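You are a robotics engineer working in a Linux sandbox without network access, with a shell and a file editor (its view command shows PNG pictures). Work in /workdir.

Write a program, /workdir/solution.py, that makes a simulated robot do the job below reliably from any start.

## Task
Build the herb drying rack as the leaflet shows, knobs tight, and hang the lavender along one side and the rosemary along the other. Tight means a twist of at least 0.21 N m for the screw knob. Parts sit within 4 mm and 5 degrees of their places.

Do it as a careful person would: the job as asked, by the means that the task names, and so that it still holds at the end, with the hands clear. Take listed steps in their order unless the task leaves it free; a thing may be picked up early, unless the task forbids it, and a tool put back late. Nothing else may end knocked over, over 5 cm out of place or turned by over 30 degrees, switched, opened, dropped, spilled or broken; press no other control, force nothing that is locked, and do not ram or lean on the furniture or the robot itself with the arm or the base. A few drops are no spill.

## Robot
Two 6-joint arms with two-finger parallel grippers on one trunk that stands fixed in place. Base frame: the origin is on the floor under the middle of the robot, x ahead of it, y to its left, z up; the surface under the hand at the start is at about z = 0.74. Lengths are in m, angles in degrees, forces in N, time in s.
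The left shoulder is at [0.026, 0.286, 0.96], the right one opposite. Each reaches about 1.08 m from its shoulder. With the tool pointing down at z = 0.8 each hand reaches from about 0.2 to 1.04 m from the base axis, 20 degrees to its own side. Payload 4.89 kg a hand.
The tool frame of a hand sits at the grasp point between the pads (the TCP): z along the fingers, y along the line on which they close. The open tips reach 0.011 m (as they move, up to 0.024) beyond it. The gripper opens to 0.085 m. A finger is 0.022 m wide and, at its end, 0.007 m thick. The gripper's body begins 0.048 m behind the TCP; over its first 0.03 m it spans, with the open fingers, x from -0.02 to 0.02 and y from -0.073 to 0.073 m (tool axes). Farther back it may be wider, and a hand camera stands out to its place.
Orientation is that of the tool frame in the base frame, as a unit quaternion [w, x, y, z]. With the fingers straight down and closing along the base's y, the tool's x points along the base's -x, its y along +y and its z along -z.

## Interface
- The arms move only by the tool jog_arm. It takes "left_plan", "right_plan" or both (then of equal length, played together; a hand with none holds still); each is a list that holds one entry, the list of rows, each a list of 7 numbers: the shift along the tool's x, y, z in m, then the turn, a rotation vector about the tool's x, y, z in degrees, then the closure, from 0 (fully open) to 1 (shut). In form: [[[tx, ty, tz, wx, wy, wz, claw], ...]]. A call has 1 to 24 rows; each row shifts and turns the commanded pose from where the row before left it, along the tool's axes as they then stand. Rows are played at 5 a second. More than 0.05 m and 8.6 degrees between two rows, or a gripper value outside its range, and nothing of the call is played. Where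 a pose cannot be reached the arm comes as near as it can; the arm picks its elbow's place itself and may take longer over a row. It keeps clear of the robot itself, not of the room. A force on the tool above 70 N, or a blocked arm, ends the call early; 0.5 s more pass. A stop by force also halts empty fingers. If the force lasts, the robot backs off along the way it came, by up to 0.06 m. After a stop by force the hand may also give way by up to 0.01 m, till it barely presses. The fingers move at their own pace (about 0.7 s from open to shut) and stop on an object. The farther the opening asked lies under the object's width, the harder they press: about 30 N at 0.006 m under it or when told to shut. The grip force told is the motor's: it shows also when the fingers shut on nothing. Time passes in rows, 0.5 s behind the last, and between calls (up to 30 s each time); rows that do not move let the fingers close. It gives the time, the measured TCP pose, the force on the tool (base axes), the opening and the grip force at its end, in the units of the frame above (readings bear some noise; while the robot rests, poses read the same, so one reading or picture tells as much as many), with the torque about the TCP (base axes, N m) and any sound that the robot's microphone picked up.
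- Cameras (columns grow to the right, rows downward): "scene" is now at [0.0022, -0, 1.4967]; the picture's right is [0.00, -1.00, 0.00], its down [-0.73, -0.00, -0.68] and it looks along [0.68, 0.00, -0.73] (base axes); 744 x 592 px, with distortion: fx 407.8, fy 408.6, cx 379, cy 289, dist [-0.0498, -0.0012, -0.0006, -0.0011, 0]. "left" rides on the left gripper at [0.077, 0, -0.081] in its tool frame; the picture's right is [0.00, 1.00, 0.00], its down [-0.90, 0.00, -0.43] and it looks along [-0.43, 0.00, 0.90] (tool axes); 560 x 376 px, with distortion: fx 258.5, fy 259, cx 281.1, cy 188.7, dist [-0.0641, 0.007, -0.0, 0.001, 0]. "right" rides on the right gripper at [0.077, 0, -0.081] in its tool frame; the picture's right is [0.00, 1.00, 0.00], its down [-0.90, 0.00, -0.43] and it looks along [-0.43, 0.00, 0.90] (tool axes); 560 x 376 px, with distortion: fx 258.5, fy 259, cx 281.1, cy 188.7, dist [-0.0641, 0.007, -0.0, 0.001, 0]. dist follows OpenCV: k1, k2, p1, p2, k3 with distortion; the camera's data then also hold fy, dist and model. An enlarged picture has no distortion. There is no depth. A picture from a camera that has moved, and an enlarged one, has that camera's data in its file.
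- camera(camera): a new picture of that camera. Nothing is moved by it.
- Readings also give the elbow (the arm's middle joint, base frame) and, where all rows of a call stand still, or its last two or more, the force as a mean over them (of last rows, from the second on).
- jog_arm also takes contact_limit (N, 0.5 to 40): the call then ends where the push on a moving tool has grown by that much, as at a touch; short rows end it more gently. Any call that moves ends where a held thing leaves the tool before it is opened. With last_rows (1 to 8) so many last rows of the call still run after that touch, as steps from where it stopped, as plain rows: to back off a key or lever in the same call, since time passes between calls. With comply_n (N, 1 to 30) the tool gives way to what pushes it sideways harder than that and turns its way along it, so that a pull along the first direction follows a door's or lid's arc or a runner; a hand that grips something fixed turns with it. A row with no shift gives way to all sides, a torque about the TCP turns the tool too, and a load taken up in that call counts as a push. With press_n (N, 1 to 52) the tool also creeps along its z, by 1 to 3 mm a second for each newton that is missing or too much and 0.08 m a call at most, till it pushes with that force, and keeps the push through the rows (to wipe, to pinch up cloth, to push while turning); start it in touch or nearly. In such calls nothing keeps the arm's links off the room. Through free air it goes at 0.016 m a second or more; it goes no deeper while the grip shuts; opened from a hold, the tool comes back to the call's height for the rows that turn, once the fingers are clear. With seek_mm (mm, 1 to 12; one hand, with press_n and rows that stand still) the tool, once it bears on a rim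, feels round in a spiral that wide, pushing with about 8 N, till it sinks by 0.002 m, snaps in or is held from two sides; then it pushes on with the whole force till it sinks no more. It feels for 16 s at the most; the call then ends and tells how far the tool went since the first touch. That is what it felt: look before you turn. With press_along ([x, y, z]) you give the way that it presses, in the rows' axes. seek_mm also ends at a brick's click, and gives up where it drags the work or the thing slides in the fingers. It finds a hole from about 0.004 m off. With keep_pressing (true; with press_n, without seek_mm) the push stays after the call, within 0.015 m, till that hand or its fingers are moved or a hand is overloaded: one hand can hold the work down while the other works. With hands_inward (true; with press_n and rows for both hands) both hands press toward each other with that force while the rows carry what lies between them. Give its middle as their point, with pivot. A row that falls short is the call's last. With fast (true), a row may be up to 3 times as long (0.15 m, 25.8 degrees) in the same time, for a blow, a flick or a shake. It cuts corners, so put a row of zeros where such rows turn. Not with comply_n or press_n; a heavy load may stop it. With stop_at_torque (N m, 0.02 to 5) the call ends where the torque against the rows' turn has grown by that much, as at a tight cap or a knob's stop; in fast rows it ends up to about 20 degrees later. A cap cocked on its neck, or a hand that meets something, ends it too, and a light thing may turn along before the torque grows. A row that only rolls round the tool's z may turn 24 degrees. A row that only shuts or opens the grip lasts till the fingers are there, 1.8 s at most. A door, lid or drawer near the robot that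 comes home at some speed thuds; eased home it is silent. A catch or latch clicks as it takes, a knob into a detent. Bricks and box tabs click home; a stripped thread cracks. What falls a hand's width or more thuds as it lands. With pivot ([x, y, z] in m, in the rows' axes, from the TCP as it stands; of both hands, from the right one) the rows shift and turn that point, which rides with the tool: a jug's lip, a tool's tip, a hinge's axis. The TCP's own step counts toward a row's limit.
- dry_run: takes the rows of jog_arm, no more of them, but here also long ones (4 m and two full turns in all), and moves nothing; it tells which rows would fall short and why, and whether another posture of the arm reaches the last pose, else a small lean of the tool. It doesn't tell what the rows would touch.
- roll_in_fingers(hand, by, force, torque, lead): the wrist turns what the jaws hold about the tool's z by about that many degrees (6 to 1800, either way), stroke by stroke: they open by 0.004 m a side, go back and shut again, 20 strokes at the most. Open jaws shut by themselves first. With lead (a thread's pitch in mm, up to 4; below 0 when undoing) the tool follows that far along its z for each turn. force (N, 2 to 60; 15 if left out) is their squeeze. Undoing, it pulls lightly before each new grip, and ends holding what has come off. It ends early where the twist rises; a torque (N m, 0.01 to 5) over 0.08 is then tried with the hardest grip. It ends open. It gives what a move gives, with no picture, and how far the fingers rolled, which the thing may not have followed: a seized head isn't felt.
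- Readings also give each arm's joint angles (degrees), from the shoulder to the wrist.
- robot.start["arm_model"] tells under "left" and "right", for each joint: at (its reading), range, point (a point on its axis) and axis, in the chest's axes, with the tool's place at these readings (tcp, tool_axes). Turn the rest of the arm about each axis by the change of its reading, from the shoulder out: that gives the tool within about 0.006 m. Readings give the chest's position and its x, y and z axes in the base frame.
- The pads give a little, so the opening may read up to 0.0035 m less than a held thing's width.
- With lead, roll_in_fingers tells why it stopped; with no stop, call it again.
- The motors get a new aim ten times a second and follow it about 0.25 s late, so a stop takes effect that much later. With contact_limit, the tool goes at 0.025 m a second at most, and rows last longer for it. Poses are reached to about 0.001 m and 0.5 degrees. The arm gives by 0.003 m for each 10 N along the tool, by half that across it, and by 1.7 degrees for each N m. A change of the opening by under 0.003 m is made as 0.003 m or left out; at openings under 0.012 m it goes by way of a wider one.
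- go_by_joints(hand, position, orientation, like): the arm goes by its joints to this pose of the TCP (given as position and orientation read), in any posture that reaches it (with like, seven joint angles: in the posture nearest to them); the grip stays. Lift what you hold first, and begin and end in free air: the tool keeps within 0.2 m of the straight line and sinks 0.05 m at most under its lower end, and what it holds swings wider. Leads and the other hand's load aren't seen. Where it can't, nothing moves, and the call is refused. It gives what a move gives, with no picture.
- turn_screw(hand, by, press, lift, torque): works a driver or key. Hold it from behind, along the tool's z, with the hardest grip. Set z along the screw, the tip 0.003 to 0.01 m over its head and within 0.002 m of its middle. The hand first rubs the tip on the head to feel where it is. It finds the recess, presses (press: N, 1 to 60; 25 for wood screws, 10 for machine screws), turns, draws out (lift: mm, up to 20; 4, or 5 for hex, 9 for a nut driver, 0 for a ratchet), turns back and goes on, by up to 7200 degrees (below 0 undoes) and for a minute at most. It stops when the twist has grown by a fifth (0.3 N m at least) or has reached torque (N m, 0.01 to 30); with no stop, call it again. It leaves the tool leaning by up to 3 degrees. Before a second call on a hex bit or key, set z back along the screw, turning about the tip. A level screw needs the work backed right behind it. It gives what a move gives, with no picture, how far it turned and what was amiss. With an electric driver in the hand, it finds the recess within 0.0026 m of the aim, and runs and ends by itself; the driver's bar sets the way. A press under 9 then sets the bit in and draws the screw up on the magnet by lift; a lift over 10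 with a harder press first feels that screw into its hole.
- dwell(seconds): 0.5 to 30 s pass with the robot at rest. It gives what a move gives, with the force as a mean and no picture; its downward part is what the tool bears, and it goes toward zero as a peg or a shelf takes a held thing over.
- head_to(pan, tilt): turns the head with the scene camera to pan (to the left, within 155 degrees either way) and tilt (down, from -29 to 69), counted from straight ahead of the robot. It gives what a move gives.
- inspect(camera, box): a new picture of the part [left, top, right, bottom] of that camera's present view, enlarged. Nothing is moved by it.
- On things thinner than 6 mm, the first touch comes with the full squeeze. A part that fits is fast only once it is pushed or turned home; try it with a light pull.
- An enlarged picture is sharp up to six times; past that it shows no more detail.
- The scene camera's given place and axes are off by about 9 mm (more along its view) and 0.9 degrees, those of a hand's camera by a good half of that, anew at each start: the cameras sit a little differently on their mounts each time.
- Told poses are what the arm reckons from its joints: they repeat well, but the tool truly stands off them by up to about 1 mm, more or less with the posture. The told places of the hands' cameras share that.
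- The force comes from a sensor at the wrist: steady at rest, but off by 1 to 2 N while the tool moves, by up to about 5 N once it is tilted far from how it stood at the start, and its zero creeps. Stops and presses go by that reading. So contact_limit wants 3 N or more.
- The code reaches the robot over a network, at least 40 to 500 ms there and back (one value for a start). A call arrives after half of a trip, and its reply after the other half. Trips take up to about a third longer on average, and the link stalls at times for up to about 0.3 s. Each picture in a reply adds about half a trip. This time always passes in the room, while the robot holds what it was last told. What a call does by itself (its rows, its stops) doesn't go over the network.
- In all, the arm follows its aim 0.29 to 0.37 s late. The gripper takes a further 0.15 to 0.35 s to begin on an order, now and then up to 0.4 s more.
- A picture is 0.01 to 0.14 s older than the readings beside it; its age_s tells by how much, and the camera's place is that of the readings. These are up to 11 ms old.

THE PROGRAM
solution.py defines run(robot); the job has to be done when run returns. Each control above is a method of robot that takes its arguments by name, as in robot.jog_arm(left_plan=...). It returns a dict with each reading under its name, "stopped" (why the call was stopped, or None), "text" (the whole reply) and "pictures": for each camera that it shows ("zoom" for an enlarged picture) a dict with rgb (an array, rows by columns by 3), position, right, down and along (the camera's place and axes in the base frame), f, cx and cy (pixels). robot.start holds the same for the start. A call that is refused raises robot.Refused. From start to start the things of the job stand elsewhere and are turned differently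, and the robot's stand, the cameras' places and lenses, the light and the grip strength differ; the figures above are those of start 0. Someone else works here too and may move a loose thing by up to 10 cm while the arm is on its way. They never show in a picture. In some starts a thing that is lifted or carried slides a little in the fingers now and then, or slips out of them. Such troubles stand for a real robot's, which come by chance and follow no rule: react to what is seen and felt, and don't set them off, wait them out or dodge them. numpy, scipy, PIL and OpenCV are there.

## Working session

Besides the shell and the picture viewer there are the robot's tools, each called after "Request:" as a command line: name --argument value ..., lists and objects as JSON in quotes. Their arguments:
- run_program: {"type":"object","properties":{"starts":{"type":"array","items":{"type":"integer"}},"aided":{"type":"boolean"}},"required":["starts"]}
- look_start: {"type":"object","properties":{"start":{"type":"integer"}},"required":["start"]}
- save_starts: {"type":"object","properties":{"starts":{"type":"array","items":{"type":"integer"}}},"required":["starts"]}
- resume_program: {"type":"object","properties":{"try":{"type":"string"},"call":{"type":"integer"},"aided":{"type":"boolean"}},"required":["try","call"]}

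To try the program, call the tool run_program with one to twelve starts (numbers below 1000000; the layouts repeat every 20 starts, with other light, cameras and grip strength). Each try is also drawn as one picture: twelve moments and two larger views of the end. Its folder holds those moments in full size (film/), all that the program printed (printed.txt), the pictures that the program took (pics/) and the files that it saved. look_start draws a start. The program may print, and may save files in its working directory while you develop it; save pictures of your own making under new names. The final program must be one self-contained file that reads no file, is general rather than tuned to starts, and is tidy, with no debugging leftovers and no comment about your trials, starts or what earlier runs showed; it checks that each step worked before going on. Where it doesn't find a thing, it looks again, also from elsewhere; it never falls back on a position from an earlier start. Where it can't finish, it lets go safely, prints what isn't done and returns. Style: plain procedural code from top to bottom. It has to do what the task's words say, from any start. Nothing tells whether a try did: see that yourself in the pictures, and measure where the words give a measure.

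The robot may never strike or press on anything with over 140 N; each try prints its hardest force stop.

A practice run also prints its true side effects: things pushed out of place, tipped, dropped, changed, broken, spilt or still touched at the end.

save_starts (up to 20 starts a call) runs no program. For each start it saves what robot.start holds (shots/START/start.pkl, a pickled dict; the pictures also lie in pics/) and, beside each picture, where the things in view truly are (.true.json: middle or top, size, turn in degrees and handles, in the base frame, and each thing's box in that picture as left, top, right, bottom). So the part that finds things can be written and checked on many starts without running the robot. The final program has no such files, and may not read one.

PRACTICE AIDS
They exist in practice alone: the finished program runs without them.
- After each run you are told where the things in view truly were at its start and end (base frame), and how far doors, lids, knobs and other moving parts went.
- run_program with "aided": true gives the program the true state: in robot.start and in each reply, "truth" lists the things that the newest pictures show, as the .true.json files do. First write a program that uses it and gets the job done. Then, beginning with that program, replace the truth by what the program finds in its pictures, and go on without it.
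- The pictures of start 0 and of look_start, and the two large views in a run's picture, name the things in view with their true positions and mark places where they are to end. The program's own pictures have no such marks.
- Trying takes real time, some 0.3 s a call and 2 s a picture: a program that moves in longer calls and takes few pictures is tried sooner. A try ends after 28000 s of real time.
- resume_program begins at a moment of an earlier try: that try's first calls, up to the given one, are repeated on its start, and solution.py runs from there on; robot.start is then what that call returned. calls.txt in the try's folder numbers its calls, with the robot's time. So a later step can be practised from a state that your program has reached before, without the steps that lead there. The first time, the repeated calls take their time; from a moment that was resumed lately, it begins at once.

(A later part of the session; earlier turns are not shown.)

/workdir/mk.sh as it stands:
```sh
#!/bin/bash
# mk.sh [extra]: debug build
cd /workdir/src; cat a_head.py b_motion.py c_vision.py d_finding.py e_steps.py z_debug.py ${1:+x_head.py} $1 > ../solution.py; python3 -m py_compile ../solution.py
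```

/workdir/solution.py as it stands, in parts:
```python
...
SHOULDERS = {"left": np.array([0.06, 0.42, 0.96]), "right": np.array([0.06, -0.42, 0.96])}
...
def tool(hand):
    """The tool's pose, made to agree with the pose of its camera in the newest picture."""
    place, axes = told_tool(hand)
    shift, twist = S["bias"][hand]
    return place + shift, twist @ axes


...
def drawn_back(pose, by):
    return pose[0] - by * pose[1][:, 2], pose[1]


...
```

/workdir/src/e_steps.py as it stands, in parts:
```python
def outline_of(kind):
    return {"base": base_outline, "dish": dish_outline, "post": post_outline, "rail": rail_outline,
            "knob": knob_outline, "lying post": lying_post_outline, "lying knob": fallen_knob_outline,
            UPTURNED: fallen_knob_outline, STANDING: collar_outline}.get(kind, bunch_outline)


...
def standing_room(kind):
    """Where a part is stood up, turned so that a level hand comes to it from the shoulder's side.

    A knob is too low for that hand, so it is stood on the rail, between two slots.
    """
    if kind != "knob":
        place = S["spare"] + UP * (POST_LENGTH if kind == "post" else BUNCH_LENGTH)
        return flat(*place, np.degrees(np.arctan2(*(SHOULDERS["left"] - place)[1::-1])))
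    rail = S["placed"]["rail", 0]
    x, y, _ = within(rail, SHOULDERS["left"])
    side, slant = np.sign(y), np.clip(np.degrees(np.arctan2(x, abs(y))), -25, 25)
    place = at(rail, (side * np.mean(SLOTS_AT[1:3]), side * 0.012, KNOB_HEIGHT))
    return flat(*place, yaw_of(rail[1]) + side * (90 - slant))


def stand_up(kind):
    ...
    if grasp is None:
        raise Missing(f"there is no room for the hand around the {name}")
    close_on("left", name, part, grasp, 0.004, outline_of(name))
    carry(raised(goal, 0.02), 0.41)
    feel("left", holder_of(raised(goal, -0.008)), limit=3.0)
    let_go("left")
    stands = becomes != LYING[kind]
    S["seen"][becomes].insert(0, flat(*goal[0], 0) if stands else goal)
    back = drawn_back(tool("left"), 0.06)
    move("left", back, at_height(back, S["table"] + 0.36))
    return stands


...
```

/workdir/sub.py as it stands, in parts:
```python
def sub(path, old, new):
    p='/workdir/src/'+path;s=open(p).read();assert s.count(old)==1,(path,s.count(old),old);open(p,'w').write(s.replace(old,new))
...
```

Request:
resume_program --try "021_start69" --call 38 --aided true

```text
start 69: the program crashed; ended at 529 s after 237 calls; force stops 0; side effects: herb post1 is still touched; picture: runs/032_start69/film.png
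truly, at the start (base frame, m): herb rack base middle [0.618, 0.036, 0.755], turned 172.0 degrees; rack post middle [0.742, 0.318, 0.848], turned -87.0 degrees; bud dish middle [0.508, 0.267, 0.753], turned -87.0 degrees; rack post middle [0.746, 0.243, 0.848], turned -87.0 degrees; bud dish middle [0.597, 0.272, 0.753], turned -87.0 degrees; slotted rail middle [0.614, 0.385, 0.75], turned 3.0 degrees; lavender bunch middle [0.532, -0.256, 0.756], turned -91.0 degrees; lavender bunch middle [0.532, -0.312, 0.756], turned -91.0 degrees; lavender bunch middle [0.532, -0.368, 0.756], turned -91.0 degrees; lavender bunch middle [0.532, -0.424, 0.756], turned -91.0 degrees; rosemary bunch middle [0.702, -0.256, 0.756], turned -91.0 degrees; rosemary bunch middle [0.702, -0.312, 0.756], turned -91.0 degrees; rosemary bunch middle [0.702, -0.368, 0.756], turned -91.0 degrees; rosemary bunch middle [0.702, -0.424, 0.756], turned -91.0 degrees; screw knob middle [0.674, 0.315, 0.754], turned 93.0 degrees; screw knob middle [0.678, 0.24, 0.754], turned 93.0 degrees
truly, at the end (base frame, m): herb rack base middle [0.618, 0.036, 0.755], turned 172.0 degrees; rack post middle [0.587, 0.276, 0.849], turned 162.0 degrees; bud dish middle [0.672, 0.028, 0.774], turned -8.0 degrees; rack post middle [0.743, 0.018, 0.851], turned -98.0 degrees; bud dish middle [0.564, 0.044, 0.774], turned -8.0 degrees; slotted rail middle [0.614, 0.385, 0.75], turned 3.0 degrees; lavender bunch middle [0.532, -0.256, 0.756], turned -91.0 degrees; lavender bunch middle [0.532, -0.312, 0.756], turned -91.0 degrees; lavender bunch middle [0.532, -0.368, 0.756], turned -91.0 degrees; lavender bunch middle [0.532, -0.424, 0.756], turned -91.0 degrees; rosemary bunch middle [0.702, -0.256, 0.756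], turned -91.0 degrees; rosemary bunch middle [0.702, -0.312, 0.756], turned -91.0 degrees; rosemary bunch middle [0.702, -0.368, 0.756], turned -91.0 degrees; rosemary bunch middle [0.702, -0.424, 0.756], turned -91.0 degrees; screw knob middle [0.674, 0.315, 0.754], turned 93.0 degrees; screw knob middle [0.686, 0.259, 0.754], turned 68.0 degrees
post tries 0 [('post', [592, 240, 755], 90)]
   the left hand fell short of its goal
post tries 1 [('post', [539, 242, 755], 90)]
   the left hand fell short of its goal
post tries 1 [('post', [588, 267, 761], 91)]
   the left hand fell short of its goal
Traceback (most recent call last):
  File "solution.py", line 1741, in run
    series("post", [20, 175, 100])
    ~~~~~~^^^^^^^^^^^^^^^^^^^^^^^^
  File "solution.py", line 1730, in series
    move("left", leaned("left", raised(S["aim"]["left"], 0.04)))
    ~~~~^^^^^^^^^^^^^^^^^^^^^^^^^^^^^^^^^^^^^^^^^^^^^^^^^^^^^^^^
  File "solution.py", line 231, in move
    raise Trouble(f"the {hand} hand was stopped: {S['reply']['stopped']}")
<run_path>.Trouble: the left hand was stopped: stopped in row 2 (left hand): the held thing left the tool; the commanded pose is now the measured one
```

```bash
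cd /workdir; grep -v "^spot\|^pic" runs/032_start69/log.txt | awk '/lying_post/{f=1} f' | sed -e 's/_outline//' -e 's/ T=\[[^]]*\]//' | cut -c1-260 | head -24; echo; tail -12 runs/032_start69/log.txt | cut -c1-200
```

```text
FIT [24] lying_post sup=0.94 m=19 at=[672.4 240.6 751.7] yaw=-178.4 d=[  -2.5    0.4 -183.3] [-178.4   -0.    -0.4] err=[-0.6 -1.7 -3.6] tilt=90
  t=220 l p=[ 572.3  239.1 1009.8] z=[0.2 0.1] yaw=-5.0 F=[-0.4, -0.3, 0.0] w=82.2 g=0  
  t=221 l p=[572.8 237.7 951.7] z=[ 0.2 -0. ] yaw=1.5 F=[0.4, -1.2, -0.1] w=82.2 g=0  
FIT [25] lying_post sup=0.96 m=17 at=[673.7 240.1 752.2] yaw=-178.8 d=[  -2.1    2.  -184.3] [-178.8   -0.    -1.1] err=[ 0.8 -1.7 -3.9] tilt=90
  t=224 l p=[653.4 239.7 800.9] z=[-11.5  -0.4] yaw=1.1 F=[-0.5, -0.1, -0.2] w=29.5 g=0  
FIT [25, 26] lying_post sup=0.81 m=11 at=[673.7 241.1 752.3] yaw=-178.4 d=[ 0.1 -1.  -0. ] [ 0.4 -0.   0.6] err=[ 0.7 -1.2 -3.7] tilt=90
  t=226 l p=[648.  239.1 773.6] z=[-11.4   0.1] yaw=1.7 F=[-0.1, -0.1, 0.3] w=29.5 g=0 {'contact_limit': 4.0} 
  t=228 l p=[648.  239.1 773.7] z=[-11.4   0.1] yaw=1.7 F=[0.1, 0.1, 0.5] w=22.0 g=37  
  t=234 l p=[ 575.9  277.7 1059. ] z=[ 54. -15.] yaw=-15.6 F=[0.7, 1.2, -1.3] w=22.0 g=38  
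  t=235 l p=[575.6 277.5 924. ] z=[ 54.  -15.1] yaw=-15.7 F=[0.8, 1.7, -0.8] w=22.0 g=38  
  t=237 l p=[575.5 277.5 905.2] z=[ 54. -15.] yaw=-15.6 F=[1.2, 1.0, -0.2] w=22.0 g=38 {'contact_limit': 3.0} ['stopped in row 6 (left hand): the force on the tool changed by as much as was asked; the commanded pose now li']
  t=238 l p=[575.4 277.5 905.2] z=[ 54. -15.] yaw=-15.6 F=[0.9, 1.0, -0.2] w=31.9 g=0  
  t=239 l p=[539.3 287.1 915. ] z=[ 53.9 -15. ] yaw=-15.6 F=[0.8, 0.9, 0.2] w=31.9 g=0  ['left hand out of reach, approached as far as the arm can: row 2 (row 2: joint 4 at its end (1 is at the should']
TROUBLE the left hand fell short of its goal
== post 1 1
  t=242 l p=[627.9 272.6 999.9] z=[-0.2 -0.1] yaw=-0.3 F=[-0.4, -0.7, 0.0] w=31.9 g=0  
FIT [27] post sup=0.94 m=13 at=[592.9 273.3 928. ] yaw=-15.7 d=[ 0.9 -1.2 -1.2] [ -0.2  -0.1 -15.7] err=[ 1.  -0.9 -1. ] tilt=0
  t=245 l p=[592.7 274.4 961.8] z=[-0.1 -0.2] yaw=-15.7 F=[-0.4, -0.4, -0.1] w=40.0 g=0  
FIT [27, 28] post sup=0.79 m=10 at=[593.  273.4 928.1] yaw=-15.9 d=[0.  0.1 0. ] [-0.2 -0.1 -0.2] err=[ 1.  -0.9 -0.9] tilt=0
  t=248 l p=[593.5 274.1 916.8] z=[-0.2 -0.1] yaw=-15.7 F=[-0.5, -0.9, 0.5] w=40.0 g=0 {'contact_limit': 4.0} 
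  t=249 l p=[593.5 274.1 916.9] z=[-0.1  0. ] yaw=-15.7 F=[0.0, -0.6, 0.9] w=22.0 g=38  
  t=250 l p=[593.6 274.  957.1] z=[-0.2 -0.1] yaw=-15.7 F=[-0.3, -0.3, -0.7] w=22.0 g=38  
  t=252 l p=[607.9 235.9 926. ] z=[13.6 -1.3] yaw=0.1 F=[0.5, 0.4, -0.7] w=22.0 g=37  
  t=254 l p=[608.3 236.  915.7] z=[13.6 -1.3] yaw=0.1 F=[0.3, 0.0, -0.6] w=22.0 g=38 {'contact_limit': 4.0} 

TROUBLE the left hand fell short of its goal
== post 3 1
  t=522 l p=[627.4 271.9 999.1] z=[-0.3  0.4] yaw=-0.1 F=[-0.3, -0.9, 0.5] T=[ 0.1  -0.05 -0.03] w=31.9 g=0  
pic 71 left f=231
spot post [[0.571, 0.59, 0.275, 0.0]]
FIT [71] post_outline sup=0.94 m=15 at=[592. 274. 928.] yaw=-14.9 d=[ 2.5 -0.5 -1.2] [ -0.2  -0.2 -14.9] err=[ 1.2 -1.3 -1. ] tilt=0
  t=524 l p=[592.  274.1 961.8] z=[-0.1  0.4] yaw=-14.9 F=[-0.8, -0.7, 0.1] T=[ 0.06 -0.13 -0.01] w=40.0 g=0  
pic 72 left f=513
FIT [71, 72] post_outline sup=0.87 m=13 at=[591.9 274.1 929.3] yaw=-14.9 d=[-0.1  0.1  1.2] [-0.2 -0.1  0. ] err=[ 1.  -1.2  0.3] tilt=0
  t=527 l p=[592.4 273.8 917.9] z=[-0.1 -0.2] yaw=-14.8 F=[0.0, -1.0, 0.2] T=[ 0.12 -0.01 -0.01] w=40.0 g=0 {'contact_limit': 4.0} 
  t=528 l p=[592.5 273.8 917.9] z=[-0.1 -0.2] yaw=-14.8 F=[-0.2, -1.2, 0.7] T=[ 0.11 -0.04 -0.01] w=22.0 g=37  
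  t=529 l p=[592.6 274.2 958.4] z=[-0.1 -0.2] yaw=-14.8 F=[-0.3, -0.8, -0.5] T=[ 0.1  -0.06 -0.02] w=5.6 g=36  ['stopped in row 2 (left hand): the held thing left the tool; the commanded pose is now t
```

View /workdir/runs/032_start69/film.png

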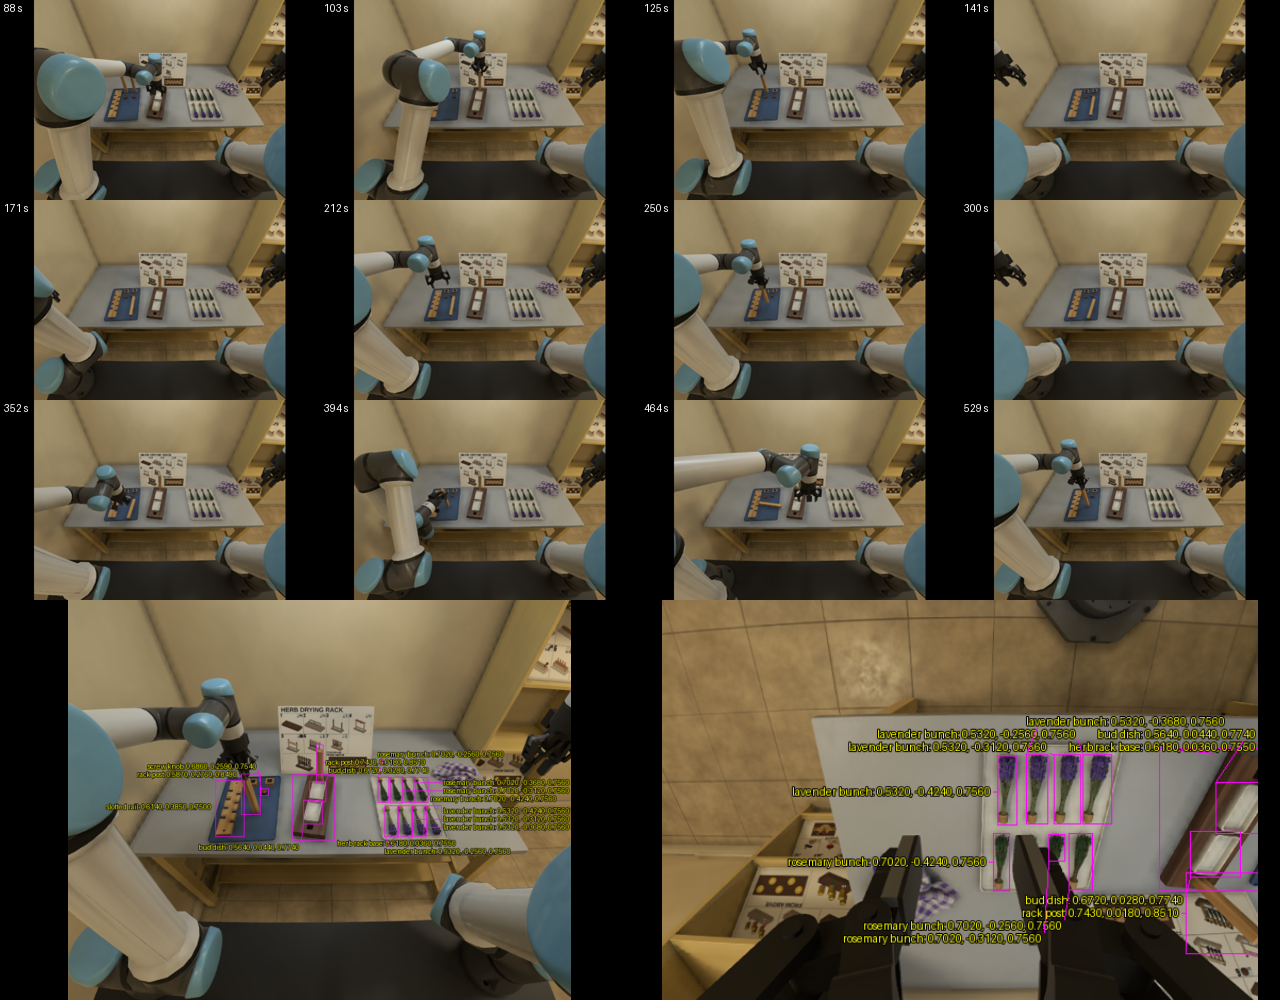

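```bash
cd /workdir; python3 - <<'E'
from sub import *
sub('e_steps.py','''    """Where a part is stood up, turned so that a level hand comes to it from the shoulder's side.
''','''    """Where a part is stood up, turned so that a level hand can come to it along the part's x.
''')
sub('e_steps.py','''np.degrees(np.arctan2(*(SHOULDERS["left"] - place)[1::-1])))''','''np.degrees(np.arctan2(*(SHOULDERS["left"] - place)[1::-1])) - 40)''')
sub('e_steps.py','''    back = drawn_back(tool("left"), 0.06)''','''    back = drawn_back(tool("left"), 0.05)''')
E
./mk.sh; rm -rf /tmp/src_033; cp -r src /tmp/src_033; tail -3 solution.py | cut -c1-80
```

```text
        extra = f"err={(1e3 * (middle - true['centre'])).round(1)} tilt={true.ge
    with open("jobs.pkl", "ab") as f: pickle.dump(dict(pics=[p["n"] for p in pic
    log(f"FIT {[p['n'] for p in pics]} {name} sup={support:.2f} m={merit:.0f} at
```

Request:
run_program --starts '[55,68,72,58,61,73,74,75,76,77,78,79]' --aided true

```text
start 55: the program ran to its end; ended at 1036 s after 385 calls; force stops 0; side effects: none; picture: runs/033_start55/film.png
truly, at the start (base frame, m): herb rack base middle [0.662, 0.079, 0.755], turned -83.0 degrees; rack post middle [0.746, 0.391, 0.848], turned -88.0 degrees; bud dish middle [0.511, 0.345, 0.753], turned -88.0 degrees; rack post middle [0.749, 0.316, 0.848], turned -88.0 degrees; bud dish middle [0.6, 0.348, 0.753], turned -88.0 degrees; slotted rail middle [0.598, 0.458, 0.75], turned -175.0 degrees; lavender bunch middle [0.523, -0.143, 0.756], turned -90.0 degrees; lavender bunch middle [0.524, -0.199, 0.756], turned -90.0 degrees; lavender bunch middle [0.525, -0.255, 0.756], turned -90.0 degrees; lavender bunch middle [0.526, -0.311, 0.756], turned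 -90.0 degrees; rosemary bunch middle [0.693, -0.141, 0.756], turned -90.0 degrees; rosemary bunch middle [0.694, -0.197, 0.756], turned -90.0 degrees; rosemary bunch middle [0.695, -0.253, 0.756], turned -90.0 degrees; rosemary bunch middle [0.696, -0.309, 0.756], turned -90.0 degrees; screw knob middle [0.678, 0.389, 0.754], turned 92.0 degrees; screw knob middle [0.669, 0.301, 0.754], turned 114.0 degrees
truly, at the end (base frame, m): herb rack base middle [0.662, 0.079, 0.755], turned -83.0 degrees; rack post middle [0.646, 0.204, 0.851], turned -84.0 degrees; bud dish middle [0.669, 0.025, 0.774], turned -83.0 degrees; rack post middle [0.678, -0.046, 0.851], turned -84.0 degrees; bud dish middle [0.656, 0.133, 0.774], turned -83.0 degrees; slotted rail middle [0.662, 0.078, 0.938], turned 97.0 degrees; lavender bunch middle [0.683, 0.046, 0.89], turned 30.0 degrees; lavender bunch middle [0.69, -0.002, 0.89], turned 31.0 degrees; lavender bunch middle [0.677, 0.092, 0.89], turned 29.0 degrees; lavender bunch middle [0.669, 0.14, 0.89], turned 29.0 degrees; rosemary bunch middle [0.634, 0.158, 0.89], turned 30.0 degrees; rosemary bunch middle [0.642, 0.11, 0.89], turned 31.0 degrees; rosemary bunch middle [0.647, 0.062, 0.89], turned 31.0 degrees; rosemary bunch middle [0.654, 0.015, 0.89], turned 29.0 degrees; screw knob middle [0.646, 0.204, 0.954], turned 60.0 degrees; screw knob middle [0.678, -0.046, 0.954], turned 171.0 degrees
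Trying again: the bunch does not go into its slot.
The rack is built and the herbs are hung.

start 68: the program ran to its end; ended at 989 s after 379 calls; force stops 0; side effects: none; picture: runs/033_start68/film.png
truly, at the start (base frame, m): herb rack base middle [0.669, -0.06, 0.755], turned 152.0 degrees; rack post middle [0.789, 0.294, 0.848], turned -84.0 degrees; bud dish middle [0.557, 0.23, 0.753], turned -84.0 degrees; rack post middle [0.796, 0.219, 0.848], turned -84.0 degrees; bud dish middle [0.647, 0.24, 0.753], turned -84.0 degrees; slotted rail middle [0.657, 0.353, 0.75], turned 6.0 degrees; lavender bunch middle [0.584, -0.269, 0.756], turned -93.0 degrees; lavender bunch middle [0.582, -0.325, 0.756], turned -93.0 degrees; lavender bunch middle [0.58, -0.381, 0.756], turned -93.0 degrees; lavender bunch middle [0.578, -0.437, 0.756], turned -93.0 degrees; rosemary bunch middle [0.754, -0.274, 0.756], turned -93.0 degrees; rosemary bunch middle [0.752, -0.33, 0.756], turned -93.0 degrees; rosemary bunch middle [0.75, -0.386, 0.756], turned -93.0 degrees; rosemary bunch middle [0.748, -0.442, 0.756], turned -93.0 degrees; screw knob middle [0.721, 0.287, 0.754], turned 96.0 degrees; screw knob middle [0.729, 0.212, 0.754], turned 96.0 degrees
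truly, at the end (base frame, m): herb rack base middle [0.669, 0.039, 0.755], turned 171.0 degrees; rack post middle [0.793, 0.02, 0.852], turned -100.0 degrees; bud dish middle [0.723, 0.03, 0.774], turned -9.0 degrees; rack post middle [0.544, 0.057, 0.851], turned -100.0 degrees; bud dish middle [0.614, 0.047, 0.774], turned -9.0 degrees; slotted rail middle [0.669, 0.039, 0.938], turned -9.0 degrees; lavender bunch middle [0.586, 0.035, 0.89], turned 105.0 degrees; lavender bunch middle [0.728, 0.014, 0.89], turned 104.0 degrees; lavender bunch middle [0.633, 0.029, 0.89], turned 104.0 degrees; lavender bunch middle [0.681, 0.021, 0.89], turned 105.0 degrees; rosemary bunch middle [0.753, 0.043, 0.89], turned 104.0 degrees; rosemary bunch middle [0.706, 0.05, 0.89], turned 104.0 degrees; rosemary bunch middle [0.658, 0.058, 0.89], turned 103.0 degrees; rosemary bunch middle [0.611, 0.065, 0.89], turned 103.0 degrees; screw knob middle [0.545, 0.057, 0.954], turned 58.0 degrees; screw knob middle [0.793, 0.02, 0.954], turned 74.0 degrees
The rack is built and the herbs are hung.

start 72: the program ran to its end; ended at 947 s after 390 calls; force stops 0; side effects: none; picture: runs/033_start72/film.png
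truly, at the start (base frame, m): herb rack base middle [0.688, 0.018, 0.755], turned -93.0 degrees; rack post middle [0.794, 0.342, 0.848], turned -91.0 degrees; bud dish middle [0.557, 0.308, 0.753], turned -91.0 degrees; rack post middle [0.793, 0.267, 0.848], turned -91.0 degrees; bud dish middle [0.647, 0.306, 0.753], turned -91.0 degrees; slotted rail middle [0.671, 0.418, 0.75], turned -1.0 degrees; lavender bunch middle [0.582, -0.206, 0.756], turned -91.0 degrees; lavender bunch middle [0.582, -0.262, 0.756], turned -91.0 degrees; lavender bunch middle [0.582, -0.318, 0.756], turned -91.0 degrees; lavender bunch middle [0.582, -0.374, 0.756], turned -91.0 degrees; rosemary bunch middle [0.752, -0.206, 0.756], turned -91.0 degrees; rosemary bunch middle [0.752, -0.262, 0.756], turned -91.0 degrees; rosemary bunch middle [0.752, -0.318, 0.756], turned -91.0 degrees; rosemary bunch middle [0.752, -0.374, 0.756], turned -91.0 degrees; screw knob middle [0.726, 0.344, 0.754], turned 89.0 degrees; screw knob middle [0.725, 0.298, 0.754], turned 68.0 degrees
truly, at the end (base frame, m): herb rack base middle [0.688, 0.018, 0.755], turned -93.0 degrees; rack post middle [0.694, 0.144, 0.851], turned -94.0 degrees; bud dish middle [0.685, -0.037, 0.774], turned -93.0 degrees; rack post middle [0.681, -0.107, 0.852], turned -94.0 degrees; bud dish middle [0.691, 0.073, 0.774], turned -93.0 degrees; slotted rail middle [0.688, 0.019, 0.938], turned -93.0 degrees; lavender bunch middle [0.7, -0.064, 0.891], turned 20.0 degrees; lavender bunch middle [0.705, 0.031, 0.89], turned 20.0 degrees; lavender bunch middle [0.704, -0.016, 0.891], turned 19.0 degrees; lavender bunch middle [0.707, 0.078, 0.89], turned 19.0 degrees; rosemary bunch middle [0.676, 0.102, 0.89],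 turned 20.0 degrees; rosemary bunch middle [0.674, 0.054, 0.89], turned 20.0 degrees; rosemary bunch middle [0.67, -0.041, 0.891], turned 20.0 degrees; rosemary bunch middle [0.672, 0.007, 0.89], turned 21.0 degrees; screw knob middle [0.694, 0.144, 0.954], turned 62.0 degrees; screw knob middle [0.681, -0.106, 0.954], turned 57.0 degrees
Trying again: the dish is no longer where it was seen.
Trying again: the fingers met something on their way to the dish.
The rack is built and the herbs are hung.

start 58: the program ran to its end; ended at 257 s after 126 calls; force stops 0; side effects: none; picture: runs/033_start58/film.png
truly, at the start (base frame, m): herb rack base middle [0.837, 0.138, 0.755], turned -77.0 degrees; rack post middle [0.893, 0.447, 0.848], turned -90.0 degrees; bud dish middle [0.656, 0.408, 0.753], turned -90.0 degrees; rack post middle [0.893, 0.372, 0.848], turned -90.0 degrees; bud dish middle [0.746, 0.408, 0.753], turned -90.0 degrees; slotted rail middle [0.768, 0.52, 0.75], turned 0.0 degrees; lavender bunch middle [0.671, -0.098, 0.756], turned -88.0 degrees; lavender bunch middle [0.674, -0.154, 0.756], turned -88.0 degrees; lavender bunch middle [0.677, -0.21, 0.756], turned -88.0 degrees; lavender bunch middle [0.68, -0.266, 0.756], turned -88.0 degrees; rosemary bunch middle [0.841, -0.089, 0.756], turned -88.0 degrees; rosemary bunch middle [0.844, -0.145, 0.756], turned -88.0 degrees; rosemary bunch middle [0.847, -0.201, 0.756], turned -88.0 degrees; rosemary bunch middle [0.85, -0.257, 0.756], turned -88.0 degrees; screw knob middle [0.805, 0.422, 0.754], turned 17.0 degrees; screw knob middle [0.85, 0.368, 0.754], turned 154.0 degrees
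truly, at the end (base frame, m): herb rack base middle [0.747, 0.134, 0.755], turned -77.0 degrees; rack post middle [0.776, 0.012, 0.851], turned -77.0 degrees; bud dish middle [0.735, 0.188, 0.774], turned -77.0 degrees; rack post middle [0.718, 0.257, 0.851], turned -77.0 degrees; bud dish middle [0.759, 0.08, 0.774], turned -77.0 degrees; slotted rail middle [0.814, 0.254, 0.756], turned -73.0 degrees; lavender bunch middle [0.671, -0.098, 0.756], turned -88.0 degrees; lavender bunch middle [0.674, -0.154, 0.756], turned -88.0 degrees; lavender bunch middle [0.677, -0.21, 0.756], turned -88.0 degrees; lavender bunch middle [0.68, -0.266, 0.756], turned -88.0 degrees; rosemary bunch middle [0.841, -0.089, 0.756], turned -88.0 degrees; rosemary bunch middle [0.844, -0.145, 0.756], turned -88.0 degrees; rosemary bunch middle [0.847, -0.201, 0.756], turned -88.0 degrees; rosemary bunch middle [0.85, -0.257, 0.756], turned -88.0 degrees; screw knob middle [0.832, 0.373, 0.754], turned -15.0 degrees; screw knob middle [0.85, 0.306, 0.754], turned 121.0 degrees
Trying again: the left hand was stopped: stopped in row 14 (left hand): the held thing left the tool; the commanded pose is now the measured one.
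Trying again: there is no room for the hand around the rail.
Trying again: there is no room for the hand around the rail.
Trying again: there is no room for the hand around the rail.
Trying again: there is no room for the hand around the rail.
Trying again: there is no room for the hand around the rail.
Trying again: there is no room for the hand around the rail.
Trying again: there is no room for the hand around the rail.
Trying again: there is no room for the hand around the rail.
Trying again: there is no room for the hand around the rail.
Trying again: there is no room for the hand around the rail.
Trying again: there is no room for the hand around the rail.
Not finished: a rail could not be put in its place.

start 61: the program ran to its end; ended at 325 s after 142 calls; force stops 0; side effects: none; picture: runs/033_start61/film.png
truly, at the start (base frame, m): herb rack base middle [0.618, 0.085, 0.755], turned -160.0 degrees; rack post middle [0.744, 0.424, 0.848], turned -89.0 degrees; bud dish middle [0.508, 0.382, 0.753], turned -89.0 degrees; rack post middle [0.745, 0.349, 0.848], turned -89.0 degrees; bud dish middle [0.598, 0.383, 0.753], turned -89.0 degrees; slotted rail middle [0.618, 0.495, 0.75], turned 1.0 degrees; lavender bunch middle [0.532, -0.151, 0.756], turned -94.0 degrees; lavender bunch middle [0.529, -0.207, 0.756], turned -94.0 degrees; lavender bunch middle [0.526, -0.263, 0.756], turned -94.0 degrees; lavender bunch middle [0.524, -0.319, 0.756], turned -94.0 degrees; rosemary bunch middle [0.701, -0.159, 0.756], turned -94.0 degrees; rosemary bunch middle [0.699, -0.215, 0.756], turned -94.0 degrees; rosemary bunch middle [0.696, -0.271, 0.756], turned -94.0 degrees; rosemary bunch middle [0.693, -0.327, 0.756], turned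 -94.0 degrees; screw knob middle [0.684, 0.43, 0.754], turned 37.0 degrees; screw knob middle [0.693, 0.36, 0.754], turned 26.0 degrees
truly, at the end (base frame, m): herb rack base middle [0.618, 0.085, 0.755], turned -160.0 degrees; rack post middle [0.736, 0.129, 0.851], turned -69.0 degrees; bud dish middle [0.67, 0.104, 0.774], turned 21.0 degrees; rack post middle [0.746, 0.251, 0.779], turned -90.0 degrees; bud dish middle [0.567, 0.066, 0.774], turned 21.0 degrees; slotted rail middle [0.618, 0.495, 0.75], turned 1.0 degrees; lavender bunch middle [0.532, -0.151, 0.756], turned -94.0 degrees; lavender bunch middle [0.529, -0.207, 0.756], turned -94.0 degrees; lavender bunch middle [0.526, -0.263, 0.756], turned -94.0 degrees; lavender bunch middle [0.524, -0.319, 0.756], turned -94.0 degrees; rosemary bunch middle [0.701, -0.159, 0.756], turned -94.0 degrees; rosemary bunch middle [0.699, -0.215, 0.756], turned -94.0 degrees; rosemary bunch middle [0.696, -0.271, 0.756], turned -94.0 degrees; rosemary bunch middle [0.693, -0.327, 0.756], turned -94.0 degrees; screw knob middle [0.684, 0.43, 0.754], turned 37.0 degrees; screw knob middle [0.693, 0.36, 0.754], turned 26.0 degrees
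Trying again: the dish is no longer where it was seen.
Trying again: the left hand was stopped: stopped in row 5 (left hand): the held thing left the tool; the commanded pose is now the measured one.
Not finished: no loose lying post can be found within reach.

start 73: the program ran to its end; ended at 994 s after 374 calls; force stops 0; side effects: none; picture: runs/033_start73/film.png
truly, at the start (base frame, m): herb rack base middle [0.735, 0.081, 0.755], turned -84.0 degrees; rack post middle [0.845, 0.38, 0.848], turned -91.0 degrees; bud dish middle [0.608, 0.344, 0.753], turned -91.0 degrees; rack post middle [0.844, 0.305, 0.848], turned -91.0 degrees; bud dish middle [0.698, 0.343, 0.753], turned -91.0 degrees; slotted rail middle [0.721, 0.455, 0.75], turned -1.0 degrees; lavender bunch middle [0.627, -0.145, 0.756], turned -93.0 degrees; lavender bunch middle [0.625, -0.201, 0.756], turned -93.0 degrees; lavender bunch middle [0.624, -0.257, 0.756], turned -93.0 degrees; lavender bunch middle [0.622, -0.313, 0.756], turned -93.0 degrees; rosemary bunch middle [0.797, -0.15, 0.756], turned -93.0 degrees; rosemary bunch middle [0.795, -0.206, 0.756], turned -93.0 degrees; rosemary bunch middle [0.793, -0.262, 0.756], turned -93.0 degrees; rosemary bunch middle [0.792, -0.318, 0.756], turned -93.0 degrees; screw knob middle [0.785, 0.362, 0.754], turned -106.0 degrees; screw knob middle [0.776, 0.306, 0.754], turned 89.0 degrees
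truly, at the end (base frame, m): herb rack base middle [0.735, 0.081, 0.755], turned -84.0 degrees; rack post middle [0.722, 0.206, 0.851], turned -86.0 degrees; bud dish middle [0.741, 0.026, 0.774], turned -84.0 degrees; rack post middle [0.748, -0.044, 0.851], turned -85.0 degrees; bud dish middle [0.729, 0.136, 0.774], turned -84.0 degrees; slotted rail middle [0.736, 0.081, 0.938], turned -84.0 degrees; lavender bunch middle [0.761, 0.0, 0.89], turned 29.0 degrees; lavender bunch middle [0.756, 0.048, 0.89], turned 29.0 degrees; lavender bunch middle [0.751, 0.096, 0.89], turned 30.0 degrees; lavender bunch middle [0.748, 0.143, 0.89], turned 29.0 degrees; rosemary bunch middle [0.711, 0.16, 0.89], turned 30.0 degrees; rosemary bunch middle [0.717, 0.113, 0.89], turned 29.0 degrees; rosemary bunch middle [0.723, 0.065, 0.89], turned 30.0 degrees; rosemary bunch middle [0.727, 0.017, 0.89], turned 29.0 degrees; screw knob middle [0.722, 0.206, 0.954], turned -146.0 degrees; screw knob middle [0.748, -0.044, 0.954], turned 74.0 degrees
The rack is built and the herbs are hung.

start 74: the program ran to its end; ended at 236 s after 112 calls; force stops 13, the hardest at 102 N; side effects: herb knob1 is still touched; herb rail is still touched; picture: runs/033_start74/film.png
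truly, at the start (base frame, m): herb rack base middle [0.665, 0.181, 0.755], turned -94.0 degrees; rack post middle [0.797, 0.477, 0.848], turned -91.0 degrees; bud dish middle [0.559, 0.444, 0.753], turned -91.0 degrees; rack post middle [0.795, 0.402, 0.848], turned -91.0 degrees; bud dish middle [0.65, 0.433, 0.753], turned -91.0 degrees; slotted rail middle [0.674, 0.553, 0.75], turned -1.0 degrees; lavender bunch middle [0.582, -0.056, 0.756], turned -91.0 degrees; lavender bunch middle [0.582, -0.112, 0.756], turned -91.0 degrees; lavender bunch middle [0.582, -0.168, 0.756], turned -91.0 degrees; lavender bunch middle [0.582, -0.224, 0.756], turned -91.0 degrees; rosemary bunch middle [0.752, -0.056, 0.756], turned -91.0 degrees; rosemary bunch middle [0.752, -0.112, 0.756], turned -91.0 degrees; rosemary bunch middle [0.752, -0.168, 0.756], turned -91.0 degrees; rosemary bunch middle [0.752, -0.224, 0.756], turned -91.0 degrees; screw knob middle [0.729, 0.479, 0.754], turned 89.0 degrees; screw knob middle [0.718, 0.391, 0.754], turned 37.0 degrees
truly, at the end (base frame, m): herb rack base middle [0.665, 0.181, 0.755], turned -94.0 degrees; rack post middle [0.729, 0.478, 0.849], turned -92.0 degrees; bud dish middle [0.662, 0.127, 0.774], turned -94.0 degrees; rack post middle [0.651, -0.048, 0.778], turned 86.0 degrees; bud dish middle [0.669, 0.235, 0.774], turned -94.0 degrees; slotted rail middle [0.729, 0.354, 0.934], turned -91.0 degrees; lavender bunch middle [0.582, -0.056, 0.756], turned -91.0 degrees; lavender bunch middle [0.582, -0.119, 0.757], turned -92.0 degrees; lavender bunch middle [0.582, -0.168, 0.756], turned -91.0 degrees; lavender bunch middle [0.582, -0.224, 0.756], turned -91.0 degrees; rosemary bunch middle [0.752, -0.056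, 0.756], turned -91.0 degrees; rosemary bunch middle [0.752, -0.112, 0.756], turned -91.0 degrees; rosemary bunch middle [0.752, -0.168, 0.756], turned -91.0 degrees; rosemary bunch middle [0.752, -0.224, 0.756], turned -91.0 degrees; screw knob middle [0.73, 0.479, 0.958], turned 76.0 degrees; screw knob middle [0.718, 0.391, 0.754], turned 37.0 degrees
sured one.
Trying again: the left hand was stopped: stopped in row 13 (left hand): the force on the tool passed its limit at 76 N (the readings are from after the stop); the commanded pose is now the measured one.
Trying again: the left hand was stopped: stopped in row 13 (left hand): the force on the tool passed its limit at 78 N (the readings are from after the stop); the commanded pose is now the measured one.
Trying again: the left hand was stopped: stopped in row 12 (left hand): the force on the tool passed its limit at 70 N (the readings are from after the stop); the commanded pose is now the measured one.
Trying again: the left hand was stopped: stopped in row 12 (left hand): the force on the tool passed its limit at 70 N (the readings are from after the stop); the commanded pose is now the measured one.
Trying again: the left hand was stopped: stopped in row 12 (left hand): the force on the tool passed its limit at 70 N (the readings are from after the stop); the commanded pose is now the measured one.
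Trying again: the left hand was stopped: stopped in row 12 (left hand): the force on the tool passed its limit at 70 N (the readings are from after the stop); the commanded pose is now the measured one.
Trying again: the left hand was stopped: stopped in row 12 (left hand): the force on the tool passed its limit at 70 N (the readings are from after the stop); the commanded pose is now the measured one.
Trying again: the left hand was stopped: stopped in row 12 (left hand): the force on the tool passed its limit at 70 N (the readings are from after the stop); the commanded pose is now the measured one.
Trying again: the left hand was stopped: stopped in row 13 (left hand): the force on the tool passed its limit at 102 N (the readings are from after the stop); the commanded pose is now the measured one.
Not finished: a knob could not be put in its place.
Trying again: the left hand was stopped: stopped in row 13 (left hand): the force on the tool passed its limit at 79 N (the readings are from after the stop); the commanded pose is now the measured one.
Trying again: the left hand was stopped: stopped in row 12 (left hand): the force on the tool passed its limit at 70 N (the readings are from after the stop); the commanded pose is now the measured one.
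Trying again: the left hand was stopped: stopped in row 12 (left hand): the force on the tool passed its limit at 70 N (the readings are from after the stop); the commanded pose is now the measured one.

start 75: the program ran to its end; ended at 1009 s after 373 calls; force stops 0; side effects: none; picture: runs/033_start75/film.png
truly, at the start (base frame, m): herb rack base middle [0.662, 0.078, 0.755], turned -83.0 degrees; rack post middle [0.746, 0.391, 0.848], turned -88.0 degrees; bud dish middle [0.511, 0.345, 0.753], turned -88.0 degrees; rack post middle [0.749, 0.316, 0.848], turned -88.0 degrees; bud dish middle [0.601, 0.348, 0.753], turned -88.0 degrees; slotted rail middle [0.598, 0.458, 0.75], turned -175.0 degrees; lavender bunch middle [0.523, -0.143, 0.756], turned -90.0 degrees; lavender bunch middle [0.524, -0.199, 0.756], turned -90.0 degrees; lavender bunch middle [0.525, -0.255, 0.756], turned -90.0 degrees; lavender bunch middle [0.526, -0.311, 0.756], turned -90.0 degrees; rosemary bunch middle [0.693, -0.141, 0.756], turned -90.0 degrees; rosemary bunch middle [0.694, -0.197, 0.756], turned -90.0 degrees; rosemary bunch middle [0.695, -0.253, 0.756], turned -90.0 degrees; rosemary bunch middle [0.696, -0.309, 0.756], turned -90.0 degrees; screw knob middle [0.678, 0.389, 0.754], turned 92.0 degrees; screw knob middle [0.669, 0.301, 0.754], turned 114.0 degrees
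truly, at the end (base frame, m): herb rack base middle [0.662, 0.078, 0.755], turned -83.0 degrees; rack post middle [0.646, 0.203, 0.851], turned -83.0 degrees; bud dish middle [0.668, 0.024, 0.774], turned -83.0 degrees; rack post middle [0.678, -0.046, 0.852], turned -84.0 degrees; bud dish middle [0.654, 0.133, 0.774], turned -83.0 degrees; slotted rail middle [0.663, 0.079, 0.938], turned 97.0 degrees; lavender bunch middle [0.69, -0.001, 0.89], turned 32.0 degrees; lavender bunch middle [0.671, 0.142, 0.89], turned 30.0 degrees; lavender bunch middle [0.684, 0.046, 0.89], turned 30.0 degrees; lavender bunch middle [0.677, 0.093, 0.89], turned 31.0 degrees; rosemary bunch middle [0.637, 0.158, 0.89], turned 31.0 degrees; rosemary bunch middle [0.641, 0.111, 0.89], turned 31.0 degrees; rosemary bunch middle [0.655, 0.016, 0.89], turned 31.0 degrees; rosemary bunch middle [0.648, 0.063, 0.89], turned 31.0 degrees; screw knob middle [0.678, -0.046, 0.954], turned 76.0 degrees; screw knob middle [0.646, 0.203, 0.954], turned 168.0 degrees
Trying again: the dish is no longer where it was seen.
The rack is built and the herbs are hung.

start 76: the program ran to its end; ended at 1038 s after 399 calls; force stops 0; side effects: none; picture: runs/033_start76/film.png
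truly, at the start (base frame, m): herb rack base middle [0.711, 0.127, 0.755], turned -88.0 degrees; rack post middle [0.799, 0.448, 0.848], turned -90.0 degrees; bud dish middle [0.562, 0.408, 0.753], turned -90.0 degrees; rack post middle [0.799, 0.373, 0.848], turned -90.0 degrees; bud dish middle [0.652, 0.409, 0.753], turned -90.0 degrees; slotted rail middle [0.673, 0.521, 0.75], turned 0.0 degrees; lavender bunch middle [0.567, -0.106, 0.756], turned -89.0 degrees; lavender bunch middle [0.569, -0.162, 0.756], turned -89.0 degrees; lavender bunch middle [0.571, -0.218, 0.756], turned -89.0 degrees; lavender bunch middle [0.573, -0.274, 0.756], turned -89.0 degrees; rosemary bunch middle [0.737, -0.1, 0.756], turned -89.0 degrees; rosemary bunch middle [0.739, -0.156, 0.756], turned -89.0 degrees; rosemary bunch middle [0.741, -0.212, 0.756], turned -89.0 degrees; rosemary bunch middle [0.743, -0.268, 0.756], turned -89.0 degrees; screw knob middle [0.731, 0.448, 0.754], turned 90.0 degrees; screw knob middle [0.731, 0.373, 0.754], turned 90.0 degrees
truly, at the end (base frame, m): herb rack base middle [0.711, 0.127, 0.755], turned -88.0 degrees; rack post middle [0.714, 0.001, 0.851], turned -90.0 degrees; bud dish middle [0.713, 0.071, 0.774], turned -89.0 degrees; rack post middle [0.707, 0.253, 0.851], turned -90.0 degrees; bud dish middle [0.709, 0.182, 0.774], turned -89.0 degrees; slotted rail middle [0.711, 0.126, 0.938], turned -88.0 degrees; lavender bunch middle [0.731, 0.045, 0.89], turned 23.0 degrees; lavender bunch middle [0.729, 0.091, 0.89], turned 24.0 degrees; lavender bunch middle [0.727, 0.139, 0.89], turned 25.0 degrees; lavender bunch middle [0.726, 0.188, 0.89], turned 24.0 degrees; rosemary bunch middle [0.697, 0.064, 0.89], turned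 24.0 degrees; rosemary bunch middle [0.695, 0.16, 0.89], turned 23.0 degrees; rosemary bunch middle [0.694, 0.207, 0.89], turned 24.0 degrees; rosemary bunch middle [0.696, 0.112, 0.89], turned 24.0 degrees; screw knob middle [0.707, 0.253, 0.954], turned 61.0 degrees; screw knob middle [0.714, 0.001, 0.954], turned 68.0 degrees
Trying again: the left hand was stopped: stopped in row 2 (left hand): the held thing left the tool; the commanded pose is now the measured one.
The rack is built and the herbs are hung.

start 77: the program ran to its end; ended at 972 s after 393 calls; force stops 0; side effects: none; picture: runs/033_start77/film.png
truly, at the start (base frame, m): herb rack base middle [0.678, -0.025, 0.755], turned -73.0 degrees; rack post middle [0.792, 0.297, 0.848], turned -87.0 degrees; bud dish middle [0.557, 0.247, 0.753], turned -87.0 degrees; rack post middle [0.796, 0.222, 0.848], turned -87.0 degrees; bud dish middle [0.647, 0.251, 0.753], turned -87.0 degrees; slotted rail middle [0.664, 0.364, 0.75], turned 3.0 degrees; lavender bunch middle [0.582, -0.256, 0.756], turned -91.0 degrees; lavender bunch middle [0.582, -0.312, 0.756], turned -91.0 degrees; lavender bunch middle [0.582, -0.368, 0.756], turned -91.0 degrees; lavender bunch middle [0.582, -0.424, 0.756], turned -91.0 degrees; rosemary bunch middle [0.752, -0.256, 0.756], turned -91.0 degrees; rosemary bunch middle [0.752, -0.312, 0.756], turned -91.0 degrees; rosemary bunch middle [0.752, -0.368, 0.756], turned -91.0 degrees; rosemary bunch middle [0.752, -0.424, 0.756], turned -91.0 degrees; screw knob middle [0.73, 0.266, 0.754], turned -3.0 degrees; screw knob middle [0.719, 0.19, 0.754], turned -50.0 degrees
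truly, at the end (base frame, m): herb rack base middle [0.629, -0.024, 0.755], turned -73.0 degrees; rack post middle [0.592, 0.097, 0.851], turned -74.0 degrees; bud dish middle [0.646, -0.076, 0.774], turned -73.0 degrees; rack post middle [0.667, -0.144, 0.851], turned -74.0 degrees; bud dish middle [0.613, 0.028, 0.774], turned -73.0 degrees; slotted rail middle [0.629, -0.023, 0.938], turned -73.0 degrees; lavender bunch middle [0.669, -0.098, 0.89], turned 39.0 degrees; lavender bunch middle [0.642, -0.006, 0.89], turned 39.0 degrees; lavender bunch middle [0.655, -0.052, 0.89], turned 41.0 degrees; lavender bunch middle [0.627, 0.04, 0.89], turned 40.0 degrees; rosemary bunch middle [0.591, 0.052, 0.89], turned 40.0 degrees; rosemary bunch middle [0.618, -0.041, 0.89], turned 40.0 degrees; rosemary bunch middle [0.605, 0.005, 0.89], turned 39.0 degrees; rosemary bunch middle [0.632, -0.086, 0.89], turned 38.0 degrees; screw knob middle [0.592, 0.097, 0.954], turned -36.0 degrees; screw knob middle [0.667, -0.144, 0.954], turned 15.0 degrees
The rack is built and the herbs are hung.

start 78: the program ran to its end; ended at 1007 s after 387 calls; force stops 0; side effects: none; picture: runs/033_start78/film.png
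truly, at the start (base frame, m): herb rack base middle [0.837, 0.138, 0.755], turned -77.0 degrees; rack post middle [0.893, 0.447, 0.848], turned -90.0 degrees; bud dish middle [0.656, 0.408, 0.753], turned -90.0 degrees; rack post middle [0.893, 0.372, 0.848], turned -90.0 degrees; bud dish middle [0.746, 0.408, 0.753], turned -90.0 degrees; slotted rail middle [0.768, 0.52, 0.75], turned 0.0 degrees; lavender bunch middle [0.671, -0.098, 0.756], turned -88.0 degrees; lavender bunch middle [0.674, -0.154, 0.756], turned -88.0 degrees; lavender bunch middle [0.677, -0.21, 0.756], turned -88.0 degrees; lavender bunch middle [0.68, -0.266, 0.756], turned -88.0 degrees; rosemary bunch middle [0.841, -0.089, 0.756], turned -88.0 degrees; rosemary bunch middle [0.844, -0.145, 0.756], turned -88.0 degrees; rosemary bunch middle [0.847, -0.201, 0.756], turned -88.0 degrees; rosemary bunch middle [0.85, -0.257, 0.756], turned -88.0 degrees; screw knob middle [0.805, 0.422, 0.754], turned 17.0 degrees; screw knob middle [0.85, 0.368, 0.754], turned 154.0 degrees
truly, at the end (base frame, m): herb rack base middle [0.738, 0.136, 0.755], turned -77.0 degrees; rack post middle [0.767, 0.013, 0.851], turned -78.0 degrees; bud dish middle [0.751, 0.082, 0.774], turned -77.0 degrees; rack post middle [0.709, 0.258, 0.851], turned -78.0 degrees; bud dish middle [0.726, 0.189, 0.774], turned -76.0 degrees; slotted rail middle [0.739, 0.136, 0.938], turned -77.0 degrees; lavender bunch middle [0.763, 0.106, 0.89], turned 38.0 degrees; lavender bunch middle [0.753, 0.153, 0.89], turned 36.0 degrees; lavender bunch middle [0.775, 0.06, 0.89], turned 37.0 degrees; lavender bunch middle [0.74, 0.2, 0.89], turned 37.0 degrees; rosemary bunch middle [0.727, 0.119, 0.89], turned 37.0 degrees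; rosemary bunch middle [0.705, 0.213, 0.89], turned 36.0 degrees; rosemary bunch middle [0.716, 0.166, 0.89], turned 36.0 degrees; rosemary bunch middle [0.738, 0.072, 0.89], turned 35.0 degrees; screw knob middle [0.709, 0.258, 0.954], turned -17.0 degrees; screw knob middle [0.767, 0.013, 0.954], turned 123.0 degrees
Trying again: the dish is no longer where it was seen.
The rack is built and the herbs are hung.

start 79: the program ran to its end; ended at 289 s after 132 calls; force stops 0; side effects: none; picture: runs/033_start79/film.png
truly, at the start (base frame, m): herb rack base middle [0.615, 0.18, 0.755], turned -82.0 degrees; rack post middle [0.692, 0.493, 0.848], turned -91.0 degrees; bud dish middle [0.454, 0.459, 0.753], turned -91.0 degrees; rack post middle [0.69, 0.419, 0.848], turned -91.0 degrees; bud dish middle [0.544, 0.457, 0.753], turned -91.0 degrees; slotted rail middle [0.568, 0.569, 0.75], turned -1.0 degrees; lavender bunch middle [0.479, -0.059, 0.756], turned -92.0 degrees; lavender bunch middle [0.478, -0.115, 0.756], turned -92.0 degrees; lavender bunch middle [0.477, -0.171, 0.756], turned -92.0 degrees; lavender bunch middle [0.475, -0.227, 0.756], turned -92.0 degrees; rosemary bunch middle [0.649, -0.063, 0.756], turned -92.0 degrees; rosemary bunch middle [0.648, -0.119, 0.756], turned -92.0 degrees; rosemary bunch middle [0.647, -0.175, 0.756], turned -92.0 degrees; rosemary bunch middle [0.645, -0.231, 0.756], turned -92.0 degrees; screw knob middle [0.625, 0.505, 0.754], turned 86.0 degrees; screw knob middle [0.633, 0.39, 0.754], turned 22.0 degrees
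truly, at the end (base frame, m): herb rack base middle [0.615, 0.18, 0.755], turned -82.0 degrees; rack post middle [0.598, 0.305, 0.851], turned -82.0 degrees; bud dish middle [0.623, 0.126, 0.774], turned -82.0 degrees; rack post middle [0.633, 0.056, 0.851], turned -82.0 degrees; bud dish middle [0.608, 0.235, 0.774], turned -82.0 degrees; slotted rail middle [0.517, 0.222, 0.746], turned -84.0 degrees; lavender bunch middle [0.479, -0.059, 0.756], turned -92.0 degrees; lavender bunch middle [0.478, -0.115, 0.756], turned -92.0 degrees; lavender bunch middle [0.477, -0.171, 0.756], turned -92.0 degrees; lavender bunch middle [0.475, -0.227, 0.756], turned -92.0 degrees; rosemary bunch middle [0.649, -0.063, 0.756], turned -92.0 degrees; rosemary bunch middle [0.648, -0.119, 0.756], turned -92.0 degrees; rosemary bunch middle [0.647, -0.175, 0.756], turned -92.0 degrees; rosemary bunch middle [0.645, -0.231, 0.756], turned -92.0 degrees; screw knob middle [0.625, 0.505, 0.754], turned 86.0 degrees; screw knob middle [0.633, 0.39, 0.754], turned 22.0 degrees
Trying again: the left hand was stopped: stopped in row 16 (left hand): the held thing left the tool; the commanded pose is now the measured one.
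Not finished: no loose rail can be found within reach.
```

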